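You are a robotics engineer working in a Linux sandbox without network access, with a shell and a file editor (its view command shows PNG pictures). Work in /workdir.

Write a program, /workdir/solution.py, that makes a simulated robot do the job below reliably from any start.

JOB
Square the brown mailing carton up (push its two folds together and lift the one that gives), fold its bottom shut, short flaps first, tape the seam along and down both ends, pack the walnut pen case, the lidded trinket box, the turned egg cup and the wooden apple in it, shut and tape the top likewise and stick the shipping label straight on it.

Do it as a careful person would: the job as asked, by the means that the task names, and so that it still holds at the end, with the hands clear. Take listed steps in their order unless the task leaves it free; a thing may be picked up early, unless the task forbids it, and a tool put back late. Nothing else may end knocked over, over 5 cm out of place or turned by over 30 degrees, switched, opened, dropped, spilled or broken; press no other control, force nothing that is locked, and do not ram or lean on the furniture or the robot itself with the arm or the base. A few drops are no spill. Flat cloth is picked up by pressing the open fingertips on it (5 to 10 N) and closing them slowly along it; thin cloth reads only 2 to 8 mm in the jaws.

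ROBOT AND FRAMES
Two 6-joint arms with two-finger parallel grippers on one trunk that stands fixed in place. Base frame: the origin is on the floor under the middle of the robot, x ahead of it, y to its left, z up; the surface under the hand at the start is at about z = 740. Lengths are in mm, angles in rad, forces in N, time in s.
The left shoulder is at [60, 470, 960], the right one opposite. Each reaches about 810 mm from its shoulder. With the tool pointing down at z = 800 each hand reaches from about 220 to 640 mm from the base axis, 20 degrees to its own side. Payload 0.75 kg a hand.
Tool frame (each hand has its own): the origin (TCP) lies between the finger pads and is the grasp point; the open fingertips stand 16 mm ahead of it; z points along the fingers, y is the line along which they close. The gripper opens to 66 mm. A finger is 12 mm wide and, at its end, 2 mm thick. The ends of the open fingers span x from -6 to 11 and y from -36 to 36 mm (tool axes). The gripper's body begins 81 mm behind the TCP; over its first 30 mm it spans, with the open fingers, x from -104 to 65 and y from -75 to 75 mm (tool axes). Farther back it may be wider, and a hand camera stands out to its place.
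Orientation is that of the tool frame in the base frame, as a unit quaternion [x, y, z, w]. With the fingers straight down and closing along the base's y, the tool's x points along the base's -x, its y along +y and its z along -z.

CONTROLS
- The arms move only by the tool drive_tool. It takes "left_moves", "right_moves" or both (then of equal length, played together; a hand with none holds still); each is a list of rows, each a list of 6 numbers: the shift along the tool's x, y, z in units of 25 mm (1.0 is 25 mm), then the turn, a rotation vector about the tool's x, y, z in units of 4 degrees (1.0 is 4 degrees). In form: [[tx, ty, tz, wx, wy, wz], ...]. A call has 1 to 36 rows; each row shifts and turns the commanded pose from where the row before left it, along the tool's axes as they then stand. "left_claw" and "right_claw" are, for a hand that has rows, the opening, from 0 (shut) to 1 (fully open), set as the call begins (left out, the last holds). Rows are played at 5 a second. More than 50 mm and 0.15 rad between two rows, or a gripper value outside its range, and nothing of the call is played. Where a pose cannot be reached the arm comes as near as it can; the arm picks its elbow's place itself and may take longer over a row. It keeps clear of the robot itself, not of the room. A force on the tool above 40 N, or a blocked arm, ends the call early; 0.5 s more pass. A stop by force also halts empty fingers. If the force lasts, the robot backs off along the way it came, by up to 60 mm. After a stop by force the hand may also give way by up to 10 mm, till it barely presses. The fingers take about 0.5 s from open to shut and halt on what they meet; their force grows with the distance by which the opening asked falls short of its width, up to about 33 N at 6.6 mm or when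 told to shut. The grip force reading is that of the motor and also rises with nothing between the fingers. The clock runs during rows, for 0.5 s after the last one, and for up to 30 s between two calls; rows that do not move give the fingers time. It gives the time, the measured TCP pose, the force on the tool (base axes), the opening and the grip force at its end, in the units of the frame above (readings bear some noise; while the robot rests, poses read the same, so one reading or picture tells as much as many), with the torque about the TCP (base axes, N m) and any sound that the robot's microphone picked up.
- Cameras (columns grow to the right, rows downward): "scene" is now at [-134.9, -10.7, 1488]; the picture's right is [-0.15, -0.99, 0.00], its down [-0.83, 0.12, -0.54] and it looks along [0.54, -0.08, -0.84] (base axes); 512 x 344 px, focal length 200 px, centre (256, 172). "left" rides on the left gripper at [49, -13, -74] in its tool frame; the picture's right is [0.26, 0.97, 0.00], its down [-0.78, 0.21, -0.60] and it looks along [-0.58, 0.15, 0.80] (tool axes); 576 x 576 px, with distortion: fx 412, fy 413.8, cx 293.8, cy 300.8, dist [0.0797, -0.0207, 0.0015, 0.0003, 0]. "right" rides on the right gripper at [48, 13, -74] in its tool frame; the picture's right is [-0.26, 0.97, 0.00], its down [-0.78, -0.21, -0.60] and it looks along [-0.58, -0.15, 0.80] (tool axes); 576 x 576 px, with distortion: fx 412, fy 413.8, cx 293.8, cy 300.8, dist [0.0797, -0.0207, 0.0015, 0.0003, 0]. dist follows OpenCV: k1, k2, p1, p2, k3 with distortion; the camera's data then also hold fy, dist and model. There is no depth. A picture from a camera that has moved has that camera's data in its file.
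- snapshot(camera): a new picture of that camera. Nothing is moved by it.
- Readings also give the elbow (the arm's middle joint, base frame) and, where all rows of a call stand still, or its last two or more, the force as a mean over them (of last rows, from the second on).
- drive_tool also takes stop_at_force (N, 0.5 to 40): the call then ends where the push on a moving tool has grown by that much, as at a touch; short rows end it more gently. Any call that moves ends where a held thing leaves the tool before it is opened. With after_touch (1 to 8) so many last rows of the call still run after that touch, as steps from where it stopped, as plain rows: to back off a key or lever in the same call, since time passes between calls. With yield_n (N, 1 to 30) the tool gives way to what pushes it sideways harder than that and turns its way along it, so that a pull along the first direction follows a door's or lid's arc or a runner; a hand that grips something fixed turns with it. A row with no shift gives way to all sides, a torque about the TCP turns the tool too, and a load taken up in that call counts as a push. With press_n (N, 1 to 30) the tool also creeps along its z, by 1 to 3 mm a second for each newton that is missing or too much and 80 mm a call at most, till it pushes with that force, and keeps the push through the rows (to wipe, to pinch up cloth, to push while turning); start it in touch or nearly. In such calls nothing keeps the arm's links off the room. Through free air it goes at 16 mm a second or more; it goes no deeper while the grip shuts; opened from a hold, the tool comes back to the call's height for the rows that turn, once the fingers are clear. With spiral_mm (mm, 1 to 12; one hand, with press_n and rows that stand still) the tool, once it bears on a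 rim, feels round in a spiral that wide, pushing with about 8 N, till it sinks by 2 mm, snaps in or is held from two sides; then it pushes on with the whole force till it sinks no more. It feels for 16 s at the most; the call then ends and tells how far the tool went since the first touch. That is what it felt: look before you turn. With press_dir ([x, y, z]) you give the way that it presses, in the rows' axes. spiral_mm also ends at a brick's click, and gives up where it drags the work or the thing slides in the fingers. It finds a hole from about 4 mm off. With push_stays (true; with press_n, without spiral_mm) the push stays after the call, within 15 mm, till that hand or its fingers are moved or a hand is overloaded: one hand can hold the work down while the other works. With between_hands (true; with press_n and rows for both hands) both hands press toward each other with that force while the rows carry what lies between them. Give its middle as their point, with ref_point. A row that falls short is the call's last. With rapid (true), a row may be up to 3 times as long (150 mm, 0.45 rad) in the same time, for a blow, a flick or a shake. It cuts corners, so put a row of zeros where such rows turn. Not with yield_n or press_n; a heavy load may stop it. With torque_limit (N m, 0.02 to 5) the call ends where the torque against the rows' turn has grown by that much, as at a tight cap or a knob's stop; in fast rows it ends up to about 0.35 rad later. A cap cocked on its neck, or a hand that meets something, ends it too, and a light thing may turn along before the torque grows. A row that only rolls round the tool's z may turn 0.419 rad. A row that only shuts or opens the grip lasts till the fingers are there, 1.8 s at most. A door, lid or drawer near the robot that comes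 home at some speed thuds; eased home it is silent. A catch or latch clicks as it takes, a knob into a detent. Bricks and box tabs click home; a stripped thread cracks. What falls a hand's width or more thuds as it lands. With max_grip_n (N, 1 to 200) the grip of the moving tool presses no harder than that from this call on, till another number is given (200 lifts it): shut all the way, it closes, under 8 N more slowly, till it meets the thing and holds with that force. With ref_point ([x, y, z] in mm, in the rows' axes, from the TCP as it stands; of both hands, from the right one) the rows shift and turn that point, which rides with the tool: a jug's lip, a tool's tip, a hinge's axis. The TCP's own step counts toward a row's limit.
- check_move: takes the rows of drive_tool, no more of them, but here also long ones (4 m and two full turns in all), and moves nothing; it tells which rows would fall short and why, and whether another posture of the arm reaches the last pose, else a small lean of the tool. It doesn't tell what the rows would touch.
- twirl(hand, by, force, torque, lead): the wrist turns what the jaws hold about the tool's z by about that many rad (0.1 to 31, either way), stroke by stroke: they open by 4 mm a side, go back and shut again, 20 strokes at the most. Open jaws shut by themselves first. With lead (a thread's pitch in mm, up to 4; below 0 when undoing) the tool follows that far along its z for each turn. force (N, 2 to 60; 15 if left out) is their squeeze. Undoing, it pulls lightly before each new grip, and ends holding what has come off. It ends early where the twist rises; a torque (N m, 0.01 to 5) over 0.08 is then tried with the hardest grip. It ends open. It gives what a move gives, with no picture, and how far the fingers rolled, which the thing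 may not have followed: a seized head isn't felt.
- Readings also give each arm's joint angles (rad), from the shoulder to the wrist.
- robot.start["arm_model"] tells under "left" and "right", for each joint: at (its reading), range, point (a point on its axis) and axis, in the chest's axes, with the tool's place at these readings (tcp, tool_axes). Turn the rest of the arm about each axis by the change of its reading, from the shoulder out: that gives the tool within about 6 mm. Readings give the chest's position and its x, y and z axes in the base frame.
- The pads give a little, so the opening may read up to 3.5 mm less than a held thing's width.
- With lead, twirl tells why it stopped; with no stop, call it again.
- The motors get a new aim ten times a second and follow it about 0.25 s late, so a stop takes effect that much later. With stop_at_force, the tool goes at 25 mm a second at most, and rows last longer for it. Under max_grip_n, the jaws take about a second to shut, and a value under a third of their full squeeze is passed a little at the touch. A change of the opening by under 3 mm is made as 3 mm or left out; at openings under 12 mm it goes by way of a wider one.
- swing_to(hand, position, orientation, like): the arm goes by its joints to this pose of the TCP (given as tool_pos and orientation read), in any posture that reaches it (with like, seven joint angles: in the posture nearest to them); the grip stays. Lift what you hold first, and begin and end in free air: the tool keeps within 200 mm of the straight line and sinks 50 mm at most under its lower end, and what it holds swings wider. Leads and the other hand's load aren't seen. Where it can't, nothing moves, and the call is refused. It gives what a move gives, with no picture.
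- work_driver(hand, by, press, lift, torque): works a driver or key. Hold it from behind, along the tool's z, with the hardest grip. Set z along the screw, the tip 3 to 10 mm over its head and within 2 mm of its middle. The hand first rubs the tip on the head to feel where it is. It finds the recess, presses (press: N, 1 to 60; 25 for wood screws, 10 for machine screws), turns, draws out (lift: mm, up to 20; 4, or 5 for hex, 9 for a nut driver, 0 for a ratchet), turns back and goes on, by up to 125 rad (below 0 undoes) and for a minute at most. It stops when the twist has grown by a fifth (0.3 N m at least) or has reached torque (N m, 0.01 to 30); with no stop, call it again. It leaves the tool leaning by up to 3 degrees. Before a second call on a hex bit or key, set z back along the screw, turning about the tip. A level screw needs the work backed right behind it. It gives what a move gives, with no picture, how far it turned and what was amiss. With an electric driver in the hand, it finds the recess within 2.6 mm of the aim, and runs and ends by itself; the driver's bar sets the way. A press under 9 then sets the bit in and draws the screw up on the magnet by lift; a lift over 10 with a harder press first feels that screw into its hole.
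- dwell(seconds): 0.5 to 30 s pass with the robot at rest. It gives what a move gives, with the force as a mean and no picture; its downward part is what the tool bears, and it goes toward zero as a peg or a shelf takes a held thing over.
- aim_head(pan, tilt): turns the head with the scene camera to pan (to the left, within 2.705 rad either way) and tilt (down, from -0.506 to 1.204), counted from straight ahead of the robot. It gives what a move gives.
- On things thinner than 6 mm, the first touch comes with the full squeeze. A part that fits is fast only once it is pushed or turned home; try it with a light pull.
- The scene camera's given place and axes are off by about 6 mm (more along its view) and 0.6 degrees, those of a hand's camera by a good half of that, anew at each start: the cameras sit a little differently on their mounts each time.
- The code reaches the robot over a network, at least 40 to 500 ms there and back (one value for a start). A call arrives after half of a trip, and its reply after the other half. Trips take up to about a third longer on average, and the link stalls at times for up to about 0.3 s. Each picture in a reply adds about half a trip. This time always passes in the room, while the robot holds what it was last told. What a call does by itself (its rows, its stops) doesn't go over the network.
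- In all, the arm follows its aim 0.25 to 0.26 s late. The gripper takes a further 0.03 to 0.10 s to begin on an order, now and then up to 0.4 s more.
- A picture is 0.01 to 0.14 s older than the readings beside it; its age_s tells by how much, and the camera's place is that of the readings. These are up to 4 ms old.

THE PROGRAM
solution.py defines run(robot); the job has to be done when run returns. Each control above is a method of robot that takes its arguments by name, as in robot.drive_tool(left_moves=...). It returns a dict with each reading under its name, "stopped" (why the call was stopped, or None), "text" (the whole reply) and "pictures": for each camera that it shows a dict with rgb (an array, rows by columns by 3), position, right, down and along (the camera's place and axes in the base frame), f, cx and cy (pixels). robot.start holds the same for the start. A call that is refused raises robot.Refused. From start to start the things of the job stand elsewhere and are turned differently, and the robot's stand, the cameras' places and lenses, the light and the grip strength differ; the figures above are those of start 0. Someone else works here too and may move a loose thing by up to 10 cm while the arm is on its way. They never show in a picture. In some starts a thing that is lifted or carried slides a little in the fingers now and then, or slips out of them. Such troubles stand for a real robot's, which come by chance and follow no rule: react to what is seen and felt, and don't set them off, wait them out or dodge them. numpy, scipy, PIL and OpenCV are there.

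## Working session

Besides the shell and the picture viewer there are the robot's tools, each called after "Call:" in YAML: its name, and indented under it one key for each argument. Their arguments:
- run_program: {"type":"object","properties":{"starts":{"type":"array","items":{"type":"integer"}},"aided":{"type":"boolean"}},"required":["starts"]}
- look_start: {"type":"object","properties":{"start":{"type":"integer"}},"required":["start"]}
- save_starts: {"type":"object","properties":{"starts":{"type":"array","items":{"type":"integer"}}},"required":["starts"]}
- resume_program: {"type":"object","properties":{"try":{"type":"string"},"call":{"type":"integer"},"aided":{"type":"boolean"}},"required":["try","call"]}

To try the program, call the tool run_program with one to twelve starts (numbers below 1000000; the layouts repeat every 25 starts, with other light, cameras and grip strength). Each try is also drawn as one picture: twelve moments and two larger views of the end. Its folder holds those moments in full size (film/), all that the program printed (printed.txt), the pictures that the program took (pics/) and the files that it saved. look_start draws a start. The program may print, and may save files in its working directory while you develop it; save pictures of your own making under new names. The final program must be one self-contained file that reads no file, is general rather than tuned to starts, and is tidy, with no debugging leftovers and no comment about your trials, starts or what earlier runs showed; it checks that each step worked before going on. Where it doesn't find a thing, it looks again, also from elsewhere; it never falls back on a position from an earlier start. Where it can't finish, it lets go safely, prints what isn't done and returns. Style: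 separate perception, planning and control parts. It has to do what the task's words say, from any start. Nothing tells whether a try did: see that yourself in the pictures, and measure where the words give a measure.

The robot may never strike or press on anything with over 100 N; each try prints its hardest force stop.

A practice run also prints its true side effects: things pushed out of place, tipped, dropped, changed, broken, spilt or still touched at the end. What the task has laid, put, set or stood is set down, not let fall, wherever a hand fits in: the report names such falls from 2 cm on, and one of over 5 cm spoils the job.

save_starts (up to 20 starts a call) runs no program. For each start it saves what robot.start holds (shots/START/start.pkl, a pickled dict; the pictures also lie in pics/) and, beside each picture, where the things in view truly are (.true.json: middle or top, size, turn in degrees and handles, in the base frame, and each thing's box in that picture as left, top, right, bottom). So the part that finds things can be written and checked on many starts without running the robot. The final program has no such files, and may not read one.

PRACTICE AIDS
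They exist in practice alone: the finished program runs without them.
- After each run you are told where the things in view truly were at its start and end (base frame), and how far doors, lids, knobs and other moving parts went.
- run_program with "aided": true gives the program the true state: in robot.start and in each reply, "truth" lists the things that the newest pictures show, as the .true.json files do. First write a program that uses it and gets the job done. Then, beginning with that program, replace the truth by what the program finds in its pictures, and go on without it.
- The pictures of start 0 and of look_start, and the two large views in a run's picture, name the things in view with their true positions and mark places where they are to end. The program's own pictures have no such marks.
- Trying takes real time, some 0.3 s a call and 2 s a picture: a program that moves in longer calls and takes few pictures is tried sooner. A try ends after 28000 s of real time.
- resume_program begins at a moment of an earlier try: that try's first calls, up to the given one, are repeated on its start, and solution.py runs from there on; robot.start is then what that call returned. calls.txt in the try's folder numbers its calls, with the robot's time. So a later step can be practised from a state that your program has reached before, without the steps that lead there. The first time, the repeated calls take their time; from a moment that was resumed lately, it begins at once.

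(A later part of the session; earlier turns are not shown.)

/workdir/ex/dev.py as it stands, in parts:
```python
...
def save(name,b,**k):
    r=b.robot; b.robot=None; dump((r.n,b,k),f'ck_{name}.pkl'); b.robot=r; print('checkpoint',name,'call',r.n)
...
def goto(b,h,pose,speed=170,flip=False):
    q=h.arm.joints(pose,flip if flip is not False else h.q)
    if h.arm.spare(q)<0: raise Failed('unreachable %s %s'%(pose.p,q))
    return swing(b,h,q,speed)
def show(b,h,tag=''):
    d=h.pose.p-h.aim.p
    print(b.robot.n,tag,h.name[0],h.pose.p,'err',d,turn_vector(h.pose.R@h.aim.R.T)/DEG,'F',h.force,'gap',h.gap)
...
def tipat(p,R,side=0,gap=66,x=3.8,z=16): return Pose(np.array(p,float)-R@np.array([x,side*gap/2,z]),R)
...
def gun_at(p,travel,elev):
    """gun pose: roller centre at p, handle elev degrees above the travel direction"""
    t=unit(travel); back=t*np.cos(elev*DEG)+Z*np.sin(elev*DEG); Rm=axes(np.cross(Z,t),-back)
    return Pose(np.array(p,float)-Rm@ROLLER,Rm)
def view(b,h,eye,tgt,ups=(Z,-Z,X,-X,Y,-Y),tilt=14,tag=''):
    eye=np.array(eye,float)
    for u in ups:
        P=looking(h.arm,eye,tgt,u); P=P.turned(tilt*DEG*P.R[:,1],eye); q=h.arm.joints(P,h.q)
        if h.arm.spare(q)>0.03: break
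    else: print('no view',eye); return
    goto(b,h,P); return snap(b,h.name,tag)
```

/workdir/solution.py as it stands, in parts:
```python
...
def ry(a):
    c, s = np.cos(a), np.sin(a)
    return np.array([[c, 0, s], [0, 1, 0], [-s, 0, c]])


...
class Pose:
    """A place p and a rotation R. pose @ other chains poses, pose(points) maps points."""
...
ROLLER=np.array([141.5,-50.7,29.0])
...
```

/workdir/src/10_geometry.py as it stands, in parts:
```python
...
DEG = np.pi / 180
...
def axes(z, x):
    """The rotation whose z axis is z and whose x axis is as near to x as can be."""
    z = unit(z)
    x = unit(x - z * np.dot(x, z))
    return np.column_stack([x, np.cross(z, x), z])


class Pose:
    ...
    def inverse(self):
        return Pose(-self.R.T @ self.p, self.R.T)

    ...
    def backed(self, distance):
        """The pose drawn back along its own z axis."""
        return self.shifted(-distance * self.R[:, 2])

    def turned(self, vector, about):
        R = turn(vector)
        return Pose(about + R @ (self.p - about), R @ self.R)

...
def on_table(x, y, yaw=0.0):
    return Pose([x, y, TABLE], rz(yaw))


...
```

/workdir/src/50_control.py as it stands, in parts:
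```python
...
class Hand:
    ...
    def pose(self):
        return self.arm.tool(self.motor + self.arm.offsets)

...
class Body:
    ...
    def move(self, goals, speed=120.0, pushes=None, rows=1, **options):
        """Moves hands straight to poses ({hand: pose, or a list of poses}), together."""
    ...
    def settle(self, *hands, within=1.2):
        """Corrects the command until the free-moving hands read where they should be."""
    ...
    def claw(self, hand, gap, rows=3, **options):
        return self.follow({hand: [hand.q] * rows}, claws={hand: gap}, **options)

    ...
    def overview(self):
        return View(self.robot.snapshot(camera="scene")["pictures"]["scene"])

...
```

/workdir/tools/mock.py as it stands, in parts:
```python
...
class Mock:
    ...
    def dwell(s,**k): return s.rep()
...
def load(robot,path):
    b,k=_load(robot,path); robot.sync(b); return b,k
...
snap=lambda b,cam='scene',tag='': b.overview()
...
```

```bash
cd /workdir && cat ex/dev.py ex/e6.py ex/e8.py; cat tools/mock.py tools/build.sh tools/vm.py tools/off.py
```

```text
import pickle, os, sys, json, time
np.set_printoptions(precision=1, suppress=True, linewidth=200)
PARK={'left':np.array([0.15,-0.15,1.6,0,1.6,0]),'right':np.array([0.0,-0.15,1.6,0,1.6,0])}
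class Tap:
    """counts calls, keeps the newest truth"""
    def __init__(s,robot,n0=0):
        s.r=robot; s.start=robot.start; s.Refused=robot.Refused; s.n=n0; s.T={}; s.note(robot.start)
    def note(s,rep):
        for t in rep.get('truth') or []: s.T[t['name'].replace('brown mailing carton','c').strip()]=dict(t,n=s.n)
    def __getattr__(s,k):
        if k.startswith('__'): raise AttributeError(k)
        def f(**a):
            rep=getattr(s.r,k)(**a); s.n+=1; s.note(rep)
            if rep.get('stopped'): print(s.n,'STOP',rep['stopped'])
            for l in rep.get('text','').split('\n'):
                if 'sound' in l or 'heard' in l: print(s.n,l)
            return rep
        return f
class _P(pickle.Pickler):
    def persistent_id(s,o): return o.__name__ if isinstance(o,type) and globals().get(o.__name__) is o else None
class _U(pickle.Unpickler):
    def persistent_load(s,n): return globals()[n]
def dump(o,path):
    with open(path,'wb') as f: _P(f).dump(o)
def undump(path): return _U(open(path,'rb')).load()
def save(name,b,**k):
    r=b.robot; b.robot=None; dump((r.n,b,k),f'ck_{name}.pkl'); b.robot=r; print('checkpoint',name,'call',r.n)
def load(robot,path):
    n,b,k=undump('/workdir/runs/'+path); b.robot=Tap(robot,n); return b,k
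def swing(b,h,q,speed=170): return b.follow({h:joint_path(h.arm,[h.q,np.array(q,float)],speed)})
def goto(b,h,pose,speed=170,flip=False):
    q=h.arm.joints(pose,flip if flip is not False else h.q)
    if h.arm.spare(q)<0: raise Failed('unreachable %s %s'%(pose.p,q))
    return swing(b,h,q,speed)
def show(b,h,tag=''):
    d=h.pose.p-h.aim.p
    print(b.robot.n,tag,h.name[0],h.pose.p,'err',d,turn_vector(h.pose.R@h.aim.R.T)/DEG,'F',h.force,'gap',h.gap)
def angles(b):
    T=b.robot.T; n=b.robot.n
    return ' '.join('%s=%.0f'%(''.join(w[0] for w in k.split()[1:]),t['now']) for k,t in sorted(T.items()) if 'now' in t and k[:2]=='c ' and t['n']==n)
def snap(b,cam='scene',tag=''):
    v=b.overview() if cam=='scene' else b.look(b.hands[cam])
    T=b.robot.T; n=b.robot.n
    print(n,'snap',cam,tag,angles(b),*[(k,T[k].get('centre',T[k].get('top')),T[k].get('yaw'),T[k].get('tilt')) for k in('c','red tape gun') if k in T and T[k]['n']==n])
    keep(b,v,cam,tag)
    return v
def begin(robot):
    b=Body(Tap(robot))
    b.follow({h:joint_path(h.arm,[h.q,PARK[h.name]]) for h in b.hands.values()})
    b.aim_head(-0.25,0.9); c=find_flat_carton(b.overview()); O=[]; V=[]; F=[]
    for h in b.hands.values():
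        W=[]
        for q in in_turn(h.q,calibration_postures(h.arm,flat_middle(c))):
            swing(b,h,q); v=b.look(h); W.append(v); V.append((h.name,v.motor,b.robot.n)); o=lock_on(v,flat_carton(c))
            if o: O.append(o)
        swing(b,h,PARK[h.name]); F.append(Fingertips(W))
    dump((V,c,b.robot.T),'calviews.pkl'); c,m=calibrate({n:h.arm for n,h in b.hands.items()},O,F,c)
    print('carton',c.p,c.yaw/DEG,'miss',np.round(m,2).tolist())
    for h in b.hands.values(): print(h.name,h.arm.errors[:6]/DEG,h.arm.errors[6:9])
    return b,c

def keep(b,v,cam,tag=''):
    os.makedirs('v',exist_ok=True); n=b.robot.n; cv2.imwrite('v/%03d_%s.png'%(n,cam),v.rgb[...,::-1])
    dump(dict(position=v.pose.p,right=v.pose.R[:,0],down=v.pose.R[:,1],along=v.pose.R[:,2],f=v.focal[0],fy=v.focal[1],cx=v.centre[0]+.5,cy=v.centre[1]+.5,dist=v.dist,hand=v.hand,motor=v.motor,tools={k:h.pose for k,h in b.hands.items()},gaps={k:h.gap for k,h in b.hands.items()},T=b.robot.T,n=n,tag=tag),'v/%03d_%s.pkl'%(n,cam))

def tipat(p,R,side=0,gap=66,x=3.8,z=16): return Pose(np.array(p,float)-R@np.array([x,side*gap/2,z]),R)
DOWN=pointing(-Z)
def tr(b,name='c'):
    """truth pose of the front wall in my frame: x along wall to right, y to top flaps, z inward"""
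    return b.robot.T[name]
ROLLER=np.array([141.5,-50.7,29.0])
def gun_at(p,travel,elev):
    """gun pose: roller centre at p, handle elev degrees above the travel direction"""
    t=unit(travel); back=t*np.cos(elev*DEG)+Z*np.sin(elev*DEG); Rm=axes(np.cross(Z,t),-back)
    return Pose(np.array(p,float)-Rm@ROLLER,Rm)
def view(b,h,eye,tgt,ups=(Z,-Z,X,-X,Y,-Y),tilt=14,tag=''):
    eye=np.array(eye,float)
    for u in ups:
        P=looking(h.arm,eye,tgt,u); P=P.turned(tilt*DEG*P.R[:,1],eye); q=h.arm.joints(P,h.q)
        if h.arm.spare(q)>0.03: break
    else: print('no view',eye); return
    goto(b,h,P); return snap(b,h.name,tag)
def run(robot):
    b,k=load(robot,'012_start4/ck_cal.pkl'); c=k['c']; L,R=b.left,b.right
    u,w=c.R[:,0],c.R[:,1]   # u: to the right fold, w: to the top flaps
    def left(t,h,out=0): return tipat(c([-106-out,-36,h]),axes(-Z*np.cos(t*DEG)+u*np.sin(t*DEG),-w),-1,4)
    def right(t,h,out=0): return tipat(c([246+out,-12,h]),axes(-Z*np.cos(t*DEG)-u*np.sin(t*DEG),u),x=-0.8)
    def arc(th): return right(np.interp(th,[10,60,110],[10,25,42]),140*np.sin(th*DEG)-np.interp(th,[2,60],[3.5,10]),140*(np.cos(th*DEG)-1)+np.interp(th,[2,40,90],[0,1,3]))
    b.follow({L:joint_path(L.arm,[L.q,L.arm.joints(left(30,120,8),L.q)]),R:joint_path(R.arm,[R.q,R.arm.joints(right(20,120,8),R.q)])},claws={L:0})
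    tl,hl=30,2; done=False
    for tr,hr in ((10,1.5),(17,2.5),(21,3.2),(27,8)):
        b.move({L:left(tl,15,8),R:right(tr,15,8)}); b.move({L:left(tl,hl,8),R:right(tr,hr+2,8)},40); b.move({L:left(tl,hl,2),R:right(tr,hr,2)},20); b.settle(R,within=0.6)
        b.move({L:left(tl,hl,2)},rows=4,pushes={L:-8*Z})
        b.move({L:left(tl,hl,2),R:right(tr,hr,-2)},20,rows=8,pushes={L:10*u-8*Z,R:-13*u}); print(tr,hr,R.pose([-.8,0,16]))
        b.move({L:left(tl,hl,2),R:right(tr,hr+12,-2)},20)
        for f in (13,20,26,32):
            b.move({L:left(tl,hl,2),R:right(tr,hr+12,-2)},20,rows=4,pushes={L:(f-3)*u-8*Z,R:-f*u}); b.overview(); th=b.robot.T['c left wall']['now']; print(f,R.force,R.pose([-.8,0,16]),th)
            if th>4.5: done=True; break
        if done: break
        b.move({L:left(tl,hl),R:right(tr,hr)},20); b.move({L:left(tl,hl,8),R:right(tr,hr,8)},20,rows=5,pushes={L:0*u,R:0*u})
    else: return
    last=7
    for th,f in ((14,16),(25,8),(50,5),(78,3)):
        ths=np.linspace(last,th,5)[1:]; last=th; d=unit(c.R@[210+140*np.cos(th*DEG),0,140*np.sin(th*DEG)])
        b.move({L:[left(tl,hl,2)]*4,R:[arc(t) for t in ths]},15 if th<15 else 40,pushes={L:.8*f*u-8*Z,R:-f*d}); show(b,R,th); snap(b)
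    save('sq80',b,c=c)
    b.move({R:[R.aim.shifted(40*u+20*Z),R.aim.shifted(90*u+80*Z)]},60,pushes={R:0*u}); snap(b); b.robot.dwell(seconds=10); snap(b)
def run(robot):
    b,k=load(robot,'012_start4/ck_cal.pkl'); c=k['c']; L,R=b.left,b.right
    G=on_table(446.2,-523.2,10.7*DEG); W=c@on_table(405,-150,-90*DEG).inverse()
    grip=tipat([-40,-17,9],axes(-Z,X))     # tool in gun frame, camera toward the nose
    def gun():
        b.overview(); t=b.robot.T['red tape gun']; print(b.robot.n,'gun centre in tool',R.pose.inverse()(W(t['centre'])),'nominal',grip.inverse()([0,0,29]),t['yaw'],t['tilt'],R.gap,R.force,b.reply['right_finger_force'])
    P=G@grip
    goto(b,R,P.backed(130)); b.claw(R,50); b.move({R:P.backed(40)}); b.settle(R); b.move({R:P},40); b.settle(R); show(b,R)
    b.claw(R,0,5); gun()
    R.load=(4.0,grip.inverse()([25,0,29]))
    b.move({R:P.backed(40)},40); gun(); b.robot.dwell(seconds=10); gun()
    T=lambda p,e: gun_at(p,-X,e)@grip
    b.move({R:[P.backed(70).turned(30*DEG*G.R[:,0],P.backed(70).p),T([580,-400,880],0)]},70); gun()
    b.move({R:[T([480,-300,850],40)]},100); gun()
    b.move({R:[T([480,-300,800],70)]},100); gun()
    view(b,L,[560,30,930],[480,-300,850],tilt=5)
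    save('gun',b,c=c,grip=grip)
"""kinematic stand-in: catches refused rows and python errors. usage: mock.py [ckpt]"""
import sys,pickle,numpy as np
sys.argv.append('')
exec(open('/workdir/solution.py').read())
import os; os.makedirs('/workdir/tmp/mock/pics',exist_ok=True); os.chdir('/workdir/tmp/mock')
class Mock:
    class Refused(Exception): pass
    def __init__(s):
        s.start=pickle.load(open('/workdir/shots/4/start.pkl','rb')); s.A={h:Arm(h) for h in HANDS}; s.t=0; s.gap={h:66. for h in HANDS}; s.low=1e9
        s.q={h:np.delete(s.start[h+'_joint angles'],2) for h in HANDS}; s.P={h:s.A[h].tool(s.q[h]) for h in HANDS}
    def sync(s,b):
        for n,h in b.hands.items(): s.P[n]=h.sent; s.q[n]=h.motor
    def rep(s):
        r=dict(s.start,stopped=None,text='',time=s.t,truth=[])
        for h in HANDS:
            r[h+'_tool_pos']=s.P[h].p; r[h+'_orientation']=Rotation.from_matrix(s.P[h].R).as_quat(); r[h+'_joint angles']=np.insert(s.q[h],2,0); r[h+'_finger_gap']=s.gap[h]
        return r
    def drive_tool(s,**a):
        n=set()
        for h in HANDS:
            if h+'_moves' not in a: continue
            assert 1<=len(a[h+'_moves'])<=36; n.add(len(a[h+'_moves']))
            if h+'_claw' in a: s.gap[h]=max(a[h+'_claw']*66,3)
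            for r in a[h+'_moves']:
                r=np.array(r); assert np.linalg.norm(r[:3])<=2 and np.linalg.norm(r[3:])*4*DEG<=.15
                s.P[h]=s.P[h]@Pose(r[:3]*25,turn(r[3:]*4*DEG)); q=s.A[h].joints(s.P[h],s.q[h])
                if s.A[h].spare(q)<-0.05: print('MOCK limit',h,s.P[h].p,q)
                if q is not None: s.q[h]=q
        assert len(n)==1; s.t+=.2*n.pop()+.5
        return s.rep()
    def snapshot(s,camera): return dict(pictures=s.start['pictures'],text='',stopped=None)
    def aim_head(s,**k): return s.rep()
    def dwell(s,**k): return s.rep()
_load=load
def load(robot,path):
    b,k=_load(robot,path); robot.sync(b); return b,k
def begin(robot):
    b=Body(Tap(robot)); b.follow({h:joint_path(h.arm,[h.q,PARK[h.name]]) for h in b.hands.values()}); c=on_table(405,-150,-90*DEG)
    if sys.argv[1]=='cal':
      for h in b.hands.values():
        for q in in_turn(h.q,calibration_postures(h.arm,flat_middle(c))):
            P=joint_path(h.arm,[h.q,q]); print(h.name,q,h.arm.tool(q).p,min(h.arm.tool(x).p[2] for x in P),max(h.arm.tool(x).p[0] for x in P)); swing(b,h,q)
        swing(b,h,PARK[h.name])
    return b,c
if sys.argv[1]!='v': show=lambda *a,**k:None
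Tap.note=lambda s,rep: s.__dict__.__setitem__('T',__import__('collections').defaultdict(lambda:dict(now=0,n=-1,centre=[400,-150,800],yaw=-90,tilt=0)))
_snap=snap
snap=lambda b,cam='scene',tag='': b.overview()
m=Mock(); run(m); print('mock ok, time',m.t)
#!/bin/sh
# tools/build.sh [experiment]  -> solution.py
cd /workdir
if [ -n "$1" ]; then cat src/*.py ex/dev.py "$@" > solution.py; else cat src/*.py > solution.py; fi
python3 -m py_compile solution.py
"""montage of the newest run's v/ pictures: vm.py cols scale [numbers | f<k> for film frames]"""
import sys,glob,cv2,numpy as np,os
sys.path.append('/workdir/tools'); from mont import mont
d=os.environ.get('RUN') or sorted(glob.glob('/workdir/runs/*'))[-1]; ims=[]
sel=sys.argv[3:]
fs=[glob.glob(d+'/film/%02d_*'%int(s[1:]))[0] if s[0]=='f' else glob.glob(d+'/v/%03d_*.png'%int(s))[0] for s in sel] if sel else [f for f in sorted(glob.glob(d+'/v/*.png')) if 'scene' not in f]
for f in fs:
    im=cv2.imread(f)
    if 'film' in f: im=cv2.resize(im[40:340,170:570],None,fx=1.44,fy=1.44,interpolation=cv2.INTER_CUBIC)
    if 'scene' in f: im=cv2.resize(im[70:286,112:400],None,fx=2,fy=2,interpolation=cv2.INTER_CUBIC)
    im=(255*(im/255.)**0.65).astype(np.uint8); cv2.putText(im,os.path.basename(f)[:-4],(4,22),0,.8,(0,255,255),2); ims.append(im)
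mont(ims,'/workdir/tmp/m.png',int(sys.argv[1]),float(sys.argv[2]))
import glob,pickle,json,time,sys
for f in sorted(glob.glob('/workdir/src/*.py')): exec(open(f).read())
exec(open('/workdir/ex/dev.py').read())
sys.path.append('/workdir/tools'); from mont import mont
def picture(f):
    d=json.load(open(f[:-4]+'.json')); d['rgb']=cv2.imread(f)[...,::-1].copy(); return d
def posed(f):
    v=View(picture(f)); p,R,tp,tR,T=pickle.load(open(f[:-4]+'.pose','rb')); v.pose=Pose(p,R); v.tool=Pose(tp,tR); v.T={t['name']:t for t in T}; return v

def vload(f):
    d=undump(f[:-4]+'.pkl'); d['rgb']=cv2.imread(f)[...,::-1].copy(); v=View(d,d['hand'],d['motor']); v.info=d; v.tools=d['tools']; v.T=d['T']; return v
def bright(v,g=0.7): return (255*(v.rgb[...,::-1]/255.)**g).astype(np.uint8).copy()
def drawbox(im,v,B,c=(0,0,255),k=1):
    for i,j in BOX_EDGES:
        U=v.project(np.linspace(B[i],B[j],8))*k+(k-1)/2; cv2.polylines(im,[np.round(U*4).astype(np.int32)],False,c,1,cv2.LINE_AA,2)
def ortho(v,P,x0,x1,y0,y1,k,step=10):
    x,y=np.meshgrid(np.arange(x0,x1,1/k),np.arange(y1,y0,-1/k))
    U=v.project(P(np.stack([x,y,0*x],-1))); im=v.sample(bright(v,0.55),U); im[~v.holds(U)]=0
    for a in range(int(np.ceil(x0/step))*step,x1,step):
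        for c in range(int(np.ceil(y0/step))*step,y1,step): cv2.circle(im,(int((a-x0)*k),int((y1-c)*k)),1,(0,255,255),-1)
        if a%(2*step)==0: cv2.putText(im,str(a),(int((a-x0)*k)-8,10),0,.35,(255,255,255),1)
    for c in range(int(np.ceil(y0/step))*step,y1,step): cv2.putText(im,str(c),(0,int((y1-c)*k)+3),0,.35,(255,255,255),1)
    return im
```

```bash
cd /workdir && cat src/30_camera.py src/32_carton.py; ls start0/pics runs/020*/ 
```

```text
# ======================================================================================
# Perception: cameras and outlines
# ======================================================================================


class View:
    """A picture with the pose of its camera (x right, y down, z along the view)."""

    def __init__(self, picture, hand=None, motor=None):
        self.rgb = np.asarray(picture["rgb"])
        self.hand, self.motor = hand, motor
        u, _, v = np.linalg.svd(np.column_stack([picture[k] for k in ("right", "down", "along")]))
        self.pose = Pose(picture["position"], u @ v)
        self.focal = np.array([picture["f"], picture.get("fy", picture["f"])], float)
        self.centre = np.array([picture["cx"], picture["cy"]]) - 0.5
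        self.dist = np.array(picture.get("dist", np.zeros(5)), float)
        self.size = np.array(self.rgb.shape[1::-1])
        self.smooth = cv2.GaussianBlur(self.rgb.astype(np.float32), (0, 0), 0.7)
        total = self.smooth.sum(axis=2) + 20
        self.warmth = (self.smooth[..., 0] - self.smooth[..., 2]) / total

    def project(self, points, pose=None):
        pose = pose or self.pose
        local = (np.asarray(points, float) - pose.p) @ pose.R
        xy = np.clip(local[..., :2] / np.maximum(local[..., 2:], 1.0), -3, 3)
        x, y = xy[..., 0], xy[..., 1]
        k1, k2, p1, p2, _ = self.dist
        r = np.minimum(x * x + y * y, 2.0)
        gain = 1 + k1 * r + k2 * r * r
        bent = np.stack([x * gain + 2 * p1 * x * y + p2 * (r + 2 * x * x),
                         y * gain + p1 * (r + 2 * y * y) + 2 * p2 * x * y], axis=-1)
        return bent * self.focal + self.centre

    def rays(self, pixels):
        pixels = np.asarray(pixels, float)
        flat = ((pixels - self.centre) / self.focal).reshape(-1, 1, 2)
        xy = cv2.undistortPoints(flat, np.eye(3), self.dist).reshape(pixels.shape)
        return np.concatenate([xy, np.ones_like(xy[..., :1])], axis=-1) @ self.pose.R.T

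    def at_height(self, pixels, z):
        rays = self.rays(pixels)
        return self.pose.p + rays * ((z - self.pose.p[2]) / rays[..., 2:])

    def holds(self, pixels, margin=0):
        return np.all((pixels >= margin) & (pixels <= self.size - 1 - margin), axis=-1)

    def sample(self, image, pixels):
        pixels = np.asarray(pixels, np.float32)
        grid = pixels.reshape(-1, 1, 2) if pixels.ndim == 2 else pixels
        values = cv2.remap(image, grid, None, cv2.INTER_LINEAR, borderMode=cv2.BORDER_REPLICATE)
        return values[:, 0] if pixels.ndim == 2 else values

    def covered(self, solids):
        """The mask of the pixels that convex solids (arrays of points) cover."""
        mask = np.zeros(self.rgb.shape[:2], np.uint8)
        for points in solids:
            hull = cv2.convexHull(np.round(self.project(points) * 8).astype(np.int32))
            cv2.fillConvexPoly(mask, hull, 1, shift=3)
        return mask


def edge_points(corners, count=5):
    shares = np.linspace(0, 1, count)[:, None]
    return np.concatenate([corners[i] + (corners[j] - corners[i]) * shares for i, j in BOX_EDGES])


class Outline:
    """Points on the outline of a set of boxes in one view, and where the picture has them."""

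    def __init__(self, view, boxes, step=6.0):
        self.view = view
        rows = []
        for k, corners in enumerate(boxes):
            spans = corners[[4, 2, 1]] - corners[0]
            for i, j in BOX_EDGES:
                facing = [(CORNER_SIGNS[i, a] * spans[a]) @ (view.pose.p - corners[i]) > 0
                          for a in range(3) if CORNER_SIGNS[i, a] == CORNER_SIGNS[j, a]]
                count = int(np.linalg.norm(corners[j] - corners[i]) / step)
                if facing[0] != facing[1]:
                    rows += [(k, i, j, (n + 0.5) / count) for n in range(count)]
        self.rows = np.array(rows)
        box, first, second = self.rows[:, :3].astype(int).T
        points = self.points(boxes)
        self.pixels = view.project(points)
        along = view.project(points + (boxes[box, second] - boxes[box, first]) * 0.01) - self.pixels
        normals = along[:, ::-1] * [1, -1] / (np.linalg.norm(along, axis=1)[:, None] + 1e-9)
        outward = self.pixels - view.project(boxes[box].mean(axis=1))
        self.normals = normals * np.sign(np.sum(outward * normals, axis=1))[:, None]
        mask = view.covered([edge_points(corners) for corners in boxes])
        free = view.holds(self.pixels, 4)
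        for distance in (1.6, 4, 8):
            free &= view.sample(mask, np.round(self.pixels + distance * self.normals)) == 0
        self.keep(free)

    def keep(self, chosen):
        self.rows, self.pixels = self.rows[chosen], self.pixels[chosen]
        self.normals = self.normals[chosen]

    def points(self, boxes):
        box, first, second = self.rows[:, :3].astype(int).T
        share = self.rows[:, 3:]
        return boxes[box, first] * (1 - share) + boxes[box, second] * share

    def snap(self, reach):
        """Moves each point to the step from card to table within reach; drops those with none."""
        if len(self.rows):
            self.pixels, found = find_steps(self.view, self.view.warmth, self.pixels, self.normals,
                                            reach, 0.06, -0.04)
            self.keep(found)
        return self

    def misses(self, boxes, camera=None):
        gap = self.view.project(self.points(boxes), camera) - self.pixels
        return np.sum(gap * self.normals, axis=1)


def find_steps(view, image, pixels, normals, reach, inside, outside):
    """Along each normal, the steepest fall from above inside to below outside."""
    steps = np.arange(-reach - 4, reach + 4.01, 0.5)
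    values = view.sample(image, pixels[:, None] + steps[None, :, None] * normals[:, None])
    fall = values[:, 6:-10] - values[:, 10:-6]
    score = np.where((values[:, :-16] > inside) & (values[:, 16:] < outside), fall, 0)
    best, each = score.argmax(axis=1), np.arange(len(pixels))
    found = (score[each, best] > 0.3 * abs(inside - outside)) & (best > 0) & (best < fall.shape[1] - 1)
    best = np.clip(best, 1, fall.shape[1] - 2)
    before, at, after = (fall[each, best + k] for k in (-1, 0, 1))
    fine = np.clip(0.5 * (before - after) / np.minimum(before - 2 * at + after, -1e-6), -1, 1)
    return pixels + normals * (steps[8:-8][best] + 0.5 * fine)[:, None], found


def robust_fit(misses, start, spread, scale, centre=None, rounds=4):
    """Gauss-Newton fit that discounts misses beyond scale, with a prior of the given spread."""
    x, spread = np.array(start, float), np.asarray(spread, float)
    centre = x.copy() if centre is None else centre
    for _ in range(rounds):
        r = misses(x)
        J = np.column_stack([(misses(x + 1e-3 * step) - r) * 1e3 for step in np.diag(spread)])
        weight = 1 / (1 + (r / scale) ** 2)
        information = J.T @ (J * weight[:, None]) + np.eye(len(x)) * 4
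        x -= spread * np.linalg.solve(information, J.T @ (r * weight) + 4 * (x - centre) / spread)
    return x, 2 * spread * np.sqrt(np.diag(np.linalg.inv(information)))


# ======================================================================================
# Perception: the carton, and the arms' errors as measured against it
# ======================================================================================

LONG, SHORT, HEIGHT, FLAP, CARD = 210.0, 140.0, 101.0, 71.0, 3.4


def flat_carton(pose):
    """The boxes of the flat carton. Its x runs from the left fold to the right one, its y to
    the top flaps, and its origin lies under the middle of the lower long wall."""
    low, high, layer = CARD / 2, CARD / 2 + SHORT * np.sin(2 * DEG), 3.3
    left, right = -LONG / 2, LONG / 2 + SHORT
    boxes = []
    for x0, z0, x1, z1 in ((left, low, left + LONG, low), (left + LONG, low, right, high),
                           (right - LONG, high + layer, right, high + layer),
                           (left, low + layer, left + SHORT, high + layer)):
        wall = pose @ Pose([(x0 + x1) / 2, 0, (z0 + z1) / 2], ry(-np.arctan2(z1 - z0, x1 - x0)))
        hinge = HEIGHT / 2 - (0 if x1 - x0 > SHORT + 1 else 3.6)
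        boxes.append(box_corners(wall, [x1 - x0 + 2, HEIGHT, CARD]))
        for end in (-1, 1):
            flap = wall @ Pose([0, end * (hinge + FLAP / 2), 0])
            boxes.append(box_corners(flap, [x1 - x0 - 5, FLAP + 0.6, CARD]))
    return np.array(boxes)


def flat_middle(pose):
    return pose([SHORT / 2, 0, 5])


def top_view(view, image, z, low, high, cell):
    """The image as seen from straight above, on the plane at height z; rows go along x."""
    x, y = np.meshgrid(np.arange(low[0], high[0], cell), np.arange(low[1], high[1], cell),
                       indexing="ij")
    pixels = view.project(np.stack([x, y, np.full_like(x, z)], axis=-1))
    return view.sample(image, pixels), view.holds(pixels)


def find_flat_carton(view):
    """The flat carton's pose from the head's picture, or None."""
    low, cell = np.array([60.0, -800.0]), 4.0
    warmth, seen = top_view(view, view.warmth, TABLE + 8, low, (900, 500), cell)
    bright = top_view(view, view.smooth.max(axis=2), TABLE + 8, low, (900, 500), cell)[0]
    score = (((warmth > 0.11) & (warmth < 0.36) & (bright > 80)) * 1.0 - (warmth < -0.04)) * seen
    grid = np.stack(np.meshgrid(*[np.arange(-62, 63) * cell] * 2, indexing="ij"), axis=-1)
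    half, best = np.array([(LONG + SHORT) / 2, HEIGHT / 2 + FLAP]), (0.0, None)
    for yaw in np.arange(-180, 0, 3) * DEG:
        beyond = np.max(np.abs(grid @ rz(yaw)[:2, :2]) - half, axis=-1)
        inside, rim = beyond < 0, (beyond > 0) & (beyond < 20)
        fit = cv2.filter2D(score, -1, inside / inside.sum() - 0.3 * rim / rim.sum(),
                           borderType=cv2.BORDER_CONSTANT)
        peak = np.unravel_index(fit.argmax(), fit.shape)
        if fit[peak] > best[0]:
            best = (fit[peak], on_table(*(low + cell * np.array(peak)), yaw) @ Pose(-X * SHORT / 2))
    if best[0] < 0.75:
        return None
    return refit_flat_carton([view], best[1], (5, 3, 2))


def refit_flat_carton(views, pose, reaches):
    x = np.array([*pose.p[:2], pose.yaw])
    for reach in reaches:
        outlines = [Outline(view, flat_carton(on_table(*x))).snap(reach) for view in views]

        def misses(x):
            boxes = flat_carton(on_table(*x))
            return np.concatenate([outline.misses(boxes) for outline in outlines])

        x, _ = robust_fit(misses, x, [30, 30, 0.2], max(reach / 5, 0.7))
    return on_table(*x)


def lock_on(view, boxes):
    """The boxes' outline in a view whose camera may be off by some degrees, or None."""
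    guess = view.pose
    x, spread = np.zeros(6), np.array([15.0] * 3 + [0.06] * 3)

    def camera(x):
        return Pose(guess.p + x[:3], turn(x[3:]) @ guess.R)

    for reach in (70, 50, 30, 15, 8, 4, 3):
        outline = Outline(view, boxes).snap(reach)
        if len(outline.rows) < 40:
            break
        x, _ = robust_fit(lambda x: outline.misses(boxes, camera(x)), x, spread, reach / 4,
                          np.zeros(6))
        view.pose = camera(x)
    view.pose = guess
    if len(outline.rows) < 60 or np.median(np.abs(outline.misses(boxes, camera(x)))) > 0.7:
        return None
    return outline


ERROR_SPREAD = np.r_[np.array([1.0, 0.5, 0.5, 3.0, 1.0, 4.0]) * DEG, [4.0] * 3, [0.3 * DEG] * 3]


class Fingertips:
    """The outline of a hand's open fingertips in its own camera, which tells how that is mounted."""

    EDGES = (([-0.8, 33, 16], [8.4, 33, 16]), ([8.4, 33, 16], [15.9, 33, -4]),
             ([-0.8, 32.6, 16], [-7.8, 34.4, -4]))

    def __init__(self, views):
        self.view, self.hand = views[0], views[0].hand
        ends = np.array([np.array(edge) * [1, side, 1] for side in (-1, 1) for edge in self.EDGES])
        shares = np.linspace(0.15, 0.85, 9)[None, :, None]
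        self.points = (ends[:, :1] * (1 - shares) + ends[:, 1:] * shares).reshape(-1, 3)
        ahead = self.points + 0.01 * np.repeat(ends[:, 1] - ends[:, 0], 9, axis=0)
        inner = self.points * [0, 1.1, 1] + [4, 0, -8]
        brightest = np.max([view.smooth.max(axis=2) for view in views], axis=0)
        probe = Arm(self.hand)
        core = self.view.project([[4, -40, -6], [4, 40, -6]], probe.mount)
        level = np.median(self.view.sample(brightest, core))
        dark = np.clip(1 - (brightest - level) / (0.45 * level + 10), -1, 1).astype(np.float32)

        def misses(mount_errors):
            probe.errors[6:] = mount_errors
            return self.misses(probe)

        for reach in (28, 16, 8, 4, 3):
            pixels = self.view.project(self.points, probe.mount)
            along = self.view.project(ahead, probe.mount) - pixels
            normals = along[:, ::-1] * [1, -1] / np.linalg.norm(along, axis=1)[:, None]
            outward = pixels - self.view.project(inner, probe.mount)
            self.normals = normals * np.sign(np.sum(outward * normals, axis=1))[:, None]
            self.pixels, self.found = find_steps(self.view, dark, pixels, self.normals, reach, 0.3, -0.2)
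            misses(robust_fit(misses, probe.errors[6:], ERROR_SPREAD[6:], reach / 4, np.zeros(6))[0])

    def misses(self, arm):
        gap = self.view.project(self.points, arm.mount) - self.pixels
        return np.sum(gap * self.normals, axis=1) * self.found


def calibrate(arms, outlines, fingertips, carton):
    """Fits both arms' errors and the flat carton's pose to outlines from the hand cameras.
    Returns that pose and each outline's median miss in pixels."""

    def each(x):
        arms["left"].errors, arms["right"].errors = x[:12], x[12:24]
        boxes = flat_carton(on_table(*x[24:]))
        return ([o.misses(boxes, camera_pose(arms[o.view.hand], o.view.motor)) for o in outlines]
                + [tips.misses(arms[tips.hand]) for tips in fingertips])

    x = np.r_[arms["left"].errors, arms["right"].errors, carton.p[:2], carton.yaw]
    centre, spread = np.r_[np.zeros(24), x[24:]], np.r_[ERROR_SPREAD, ERROR_SPREAD, 30, 30, 0.1]
    for scale in (30, 4, 1):
        x, _ = robust_fit(lambda x: np.concatenate(each(x)), x, spread, scale, centre, rounds=2)
    return on_table(*x[24:]), [np.median(np.abs(miss)) for miss in each(x)]


def camera_pose(arm, motor):
    return arm.tool(motor + arm.offsets) @ arm.mount


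runs/020_start4/:
calls.txt
ck_gun.pkl
film
film.png
pics
printed.txt
solution.py
v

start0/pics:
000_left.json
000_left.png
000_right.json
000_right.png
000_scene.json
000_scene.png
```

View /workdir/start0/pics/000_scene.png

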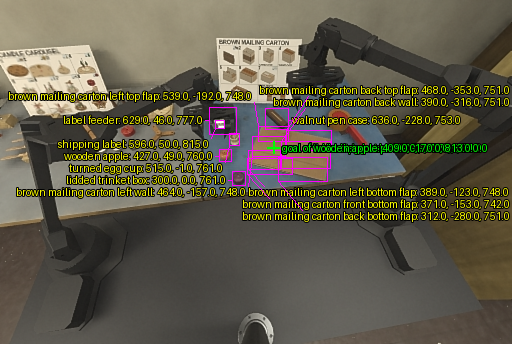

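```bash
cd /workdir && cat > ex/e8.py <<'E'
def run(robot):
    b,k=load(robot,'012_start4/ck_cal.pkl'); c=k['c']; L,R=b.left,b.right
    G=on_table(446.2,-523.2,10.7*DEG); W=c@on_table(405,-150,-90*DEG).inverse()
    grip=tipat([-38,-17,9],axes(-Z,-X),x=3.8)     # tool in gun frame, camera looks toward the nose
    def gun():
        b.overview(); t=b.robot.T['red tape gun']; print(b.robot.n,'gun centre in tool',R.pose.inverse()(W(t['centre'])),'nominal',grip.inverse()([0,0,29]),t['yaw'],t['tilt'],R.gap,R.force,b.reply['right_finger_force'])
    P=G@grip
    goto(b,R,P.backed(130)); b.claw(R,50); b.move({R:P.backed(40)}); b.settle(R); b.move({R:P},40); b.settle(R); show(b,R)
    b.claw(R,0,5); gun(); snap(b,'right')
    R.load=(4.0,grip.inverse()([25,0,29]))
    b.move({R:P.backed(40)},40); gun(); b.robot.dwell(seconds=10); gun()
    T=lambda p,e: gun_at(p,-X,e)@grip
    b.move({R:[P.backed(70).turned(30*DEG*G.R[:,0],P.backed(70).p),T([580,-400,880],0)]},70); gun()
    b.move({R:[T([480,-300,850],30)]},100); gun()
    b.move({R:[T([480,-300,800],30)]},100); gun(); snap(b,'right')
    view(b,L,[560,30,930],[480,-300,800],tilt=5)
    save('gun',b,c=c,grip=grip)
E
tools/build.sh ex/e8.py && python3 tools/mock.py | tail -5
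```

```text
59 gun centre in tool [  -2.8 -118.1  245.1] nominal [-34.2  17.   -4. ] -90 0 3 [ 0.3  0.8 -0.7] 0.2
61 gun centre in tool [-138.1 -121.5  147.1] nominal [-34.2  17.   -4. ] -90 0 3 [ 0.3  0.8 -0.7] 0.2
63 gun centre in tool [-110.2  -73.2  147.6] nominal [-34.2  17.   -4. ] -90 0 3 [ 0.3  0.8 -0.7] 0.2
checkpoint gun call 66
mock ok, time 29.200000000000003
```

Call:
resume_program:
  try: "012_start4"
  call: 38
  aided: true

```text
start 4: the program ran to its end; ended at 139 s after 24 calls; force stops 0; side effects: tape gun is still touched; picture: runs/021_start4/film.png
truly, at the start (base frame, mm): brown mailing carton middle [405.0, -150.0, 742.0], turned -90.0 degrees; walnut pen case middle [667.0, -227.0, 753.0], turned -71.0 degrees; brown mailing carton inside top [360.0, -150.0, 813.0], turned -90.0 degrees; lidded trinket box middle [514.0, 12.0, 761.0], turned -66.0 degrees; turned egg cup middle [420.0, 12.0, 761.0], turned 89.0 degrees; wooden apple middle [360.0, 170.0, 760.0], turned -154.0 degrees; shipping label middle [598.0, 80.0, 815.0], turned -90.0 degrees; brown mailing carton front bottom flap middle [319.0, -150.0, 742.0], turned to 0.0 degrees (shut 90.0, open 0.0); brown mailing carton back bottom flap middle [319.0, -290.0, 751.0], turned to 0.0 degrees (shut 90.0, open 0.0); brown mailing carton back wall middle [405.0, -290.0, 751.0], turned to 178.0 degrees (shut 90.0, open 0.0); brown mailing carton left bottom flap middle [323.0, -115.0, 748.0], turned to 0.0 degrees (shut 90.0, open 0.0); brown mailing carton left wall middle [405.0, -115.0, 748.0], turned to 2.0 degrees (shut 90.0, open 0.0); brown mailing carton front top flap middle [491.0, -150.0, 742.0], turned to 0.0 degrees (shut 90.0, open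 0.0); brown mailing carton back top flap middle [491.0, -290.0, 751.0], turned to 0.0 degrees (shut 90.0, open 0.0); brown mailing carton left top flap middle [487.0, -115.0, 748.0], turned to 0.0 degrees (shut 90.0, open 0.0); red tape gun middle [434.0, -526.0, 769.0], turned 10.0 degrees
truly, at the end (base frame, mm): walnut pen case middle [667.0, -227.0, 753.0], turned -71.0 degrees; brown mailing carton inside top [360.0, -150.0, 813.0], turned -90.0 degrees; lidded trinket box middle [514.0, 12.0, 761.0], turned -66.0 degrees; turned egg cup middle [420.0, 12.0, 761.0], turned 89.0 degrees; wooden apple middle [360.0, 170.0, 760.0], turned -154.0 degrees; shipping label middle [598.0, 80.0, 815.0], turned -90.0 degrees; red tape gun middle [380.0, -286.0, 911.0], turned 21.0 degrees; brown mailing carton left top flap middle [487.0, -115.0, 748.0], turned to 0.0 degrees (shut 90.0, open 0.0); brown mailing carton back bottom flap middle [319.0, -290.0, 751.0], turned to 0.0 degrees (shut 90.0, open 0.0); brown mailing carton back wall middle [405.0, -290.0, 751.0], turned to 178.0 degrees (shut 90.0, open 0.0); brown mailing carton front top flap middle [491.0, -150.0, 742.0], turned to 0.0 degrees (shut 90.0, open 0.0); brown mailing carton left wall middle [405.0, -115.0, 748.0], turned to 2.0 degrees (shut 90.0, open 0.0); label feeder middle [631.0, 80.0, 777.0], turned -90.0 degrees; brown mailing carton back top flap middle [491.0, -290.0, 751.0], turned to 0.0 degrees (shut 90.0, open 0.0); brown mailing carton front bottom flap middle [319.0, -150.0, 742.0], turned to 0.0 degrees (shut 90.0, open 0.0); brown mailing carton left bottom flap middle [323.0, -115.0, 748.0], turned to 0.0 degrees (shut 90.0, open 0.0)
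truly, parts that move: brown mailing carton front bottom flap turns from 90 (shut) to 0 (open) degrees: 0 at the start, 0 to 0 on the way, 0 at the end; brown mailing carton back bottom flap turns from 90 (shut) to 0 (open) degrees: 0 at the start, 0 to 0 on the way, 0 at the end; brown mailing carton back wall turns from 90 (shut) to 0 (open) degrees: 178 at the start, 178 to 178 on the way, 178 at the end; brown mailing carton left bottom flap turns from 90 (shut) to 0 (open) degrees: 0 at the start, 0 to 0 on the way, 0 at the end; brown mailing carton left wall turns from 90 (shut) to 0 (open) degrees: 2 at the start, 2 to 2 on the way, 2 at the end; brown mailing carton front top flap turns from 90 (shut) to 0 (open) degrees: 0 at the start, 0 to 0 on the way, 0 at the end; brown mailing carton back top flap turns from 90 (shut) to 0 (open) degrees: 0 at the start, 0 to 0 on the way, 0 at the end; brown mailing carton left top flap turns from 90 (shut) to 0 (open) degrees: 0 at the start, 0 to 0 on the way, 0 at the end
46  r [ 415.5 -546.8  765. ] err [-0.2 -0.6  0. ] [ 0.  -0.1 -0.1] F [ 2.9  0.  -1.8] gap 50.2
48 gun centre in tool [-38.3  16.9  -3.6] nominal [-34.2  17.   -4. ] 10.0 0 21.7 [1.6 0.7 0.4] 33.2
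49 snap right  bbf=0 btf=0 bw=178 fbf=0 lbf=0 ltf=0 lw=2 ('red tape gun', [437.0, -526.0, 769.0], 10.0, 0)
51 gun centre in tool [-40.   17.2   0.5] nominal [-34.2  17.   -4. ] 10.0 7 22.0 [ 0.   0.2 -7.6] 33.4
53 gun centre in tool [-42.8  15.7   1.4] nominal [-34.2  17.   -4. ] 10.0 13 22.0 [ 0.   0.2 -7.6] 33.4
55 gun centre in tool [-40.2  18.3  10. ] nominal [-34.2  17.   -4. ] 18.0 91 21.7 [ 0.  -0.2 -2.9] 33.2
57 gun centre in tool [-41.   17.3   9.5] nominal [-34.2  17.   -4. ] 21.0 99 21.7 [ 2.1 -0.8 -6.3] 32.5
59 gun centre in tool [-40.7  17.8  10.1] nominal [-34.2  17.   -4. ] 21.0 99 21.7 [-1.9  0.  -2.4] 33.5
60 snap right  bbf=0 btf=0 bw=178 fbf=0 ftf=0 lbf=0 ltf=0 lw=2 ('red tape gun', [380.0, -286.0, 912.0], 21.0, 99)
62 snap left  bbf=0 btf=0 bw=178 fbf=0 ftf=0 lbf=0 ltf=0 lw=2 ('red tape gun', [380.0, -286.0, 911.0], 21.0, 99)
checkpoint gun call 62
```

```bash
cd /workdir && python3 tools/vm.py 3 0.8 49 60 62
```

```text
(no output)
```

View /workdir/tmp/m.png

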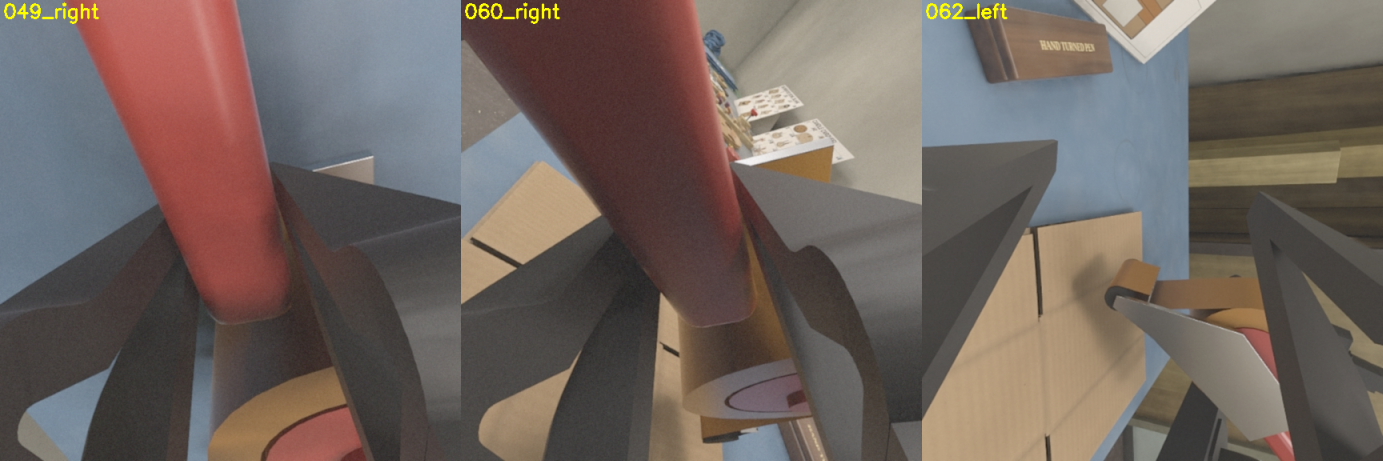

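```bash
cd /workdir && grep -n "grip=" runs/020_start4/solution.py; python3 - <<'E'
import json
for t in json.load(open('/workdir/shots/4/pics/'+[f for f in __import__('os').listdir('/workdir/shots/4/pics') if 'scene.true' in f][0])):
    if 'gun' in t['name'] or 'label' in t['name']: print(t)
E
cat > ex/e9.py <<'E'
def run(robot):
    b,k=load(robot,'021_start4/ck_gun.pkl'); c=k['c']; L,R=b.left,b.right
    W=c@on_table(405,-150,-90*DEG).inverse()
    g=k['grip'].inverse(); Rg=ry(18.3*DEG)@g.R; g=Pose(np.array([-40.7,17.8,10.1])-Rg@[0,0,29],Rg); grip=g.inverse()
    def gun(tag=''):
        snap(b,'left'); t=b.robot.T['red tape gun']; print('   ',tag,'centre in tool',R.pose.inverse()(W(t['centre'])),R.gap,R.force,np.array(b.reply['right_ft_torque'])*10,'roller',(R.pose@g)(ROLLER),[n for n in b.robot.T if 'tape' in n])
    T=lambda p,e: gun_at(p,-X,e)@grip
    b.move({R:T([490,-250,800],30)},60); view(b,L,[450,-30,850],[430,-250,770],tilt=0); gun()
    b.move({R:T([490,-250,770],30)},30); b.settle(R); gun()
    b.move({R:T([490,-250,762],30)},15); gun()
    b.move({R:T([490,-250,750],30)},15); gun()
    b.move({R:T([460,-250,750],30)},30); gun()
    b.move({R:T([400,-250,750],30)},40); gun()
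    save('laid',b,c=c,grip=grip)
    b.move({R:T([400,-250,750],55)},40); gun()
    b.move({R:T([400,-250,755],68)},40); gun()
    b.move({R:T([380,-250,810],68)},40); gun()
E
tools/build.sh ex/e9.py && python3 tools/mock.py | tail -1
```

```text
830:    grip=tipat([-42,-17,11],axes(-Z,X))     # tool in gun frame, camera toward the nose
840:    save('gun',b,c=c,grip=grip)
mock ok, time 21.6Traceback (most recent call last):
  File "<stdin>", line 3, in <module>
TypeError: string indices must be integers, not 'str'
```

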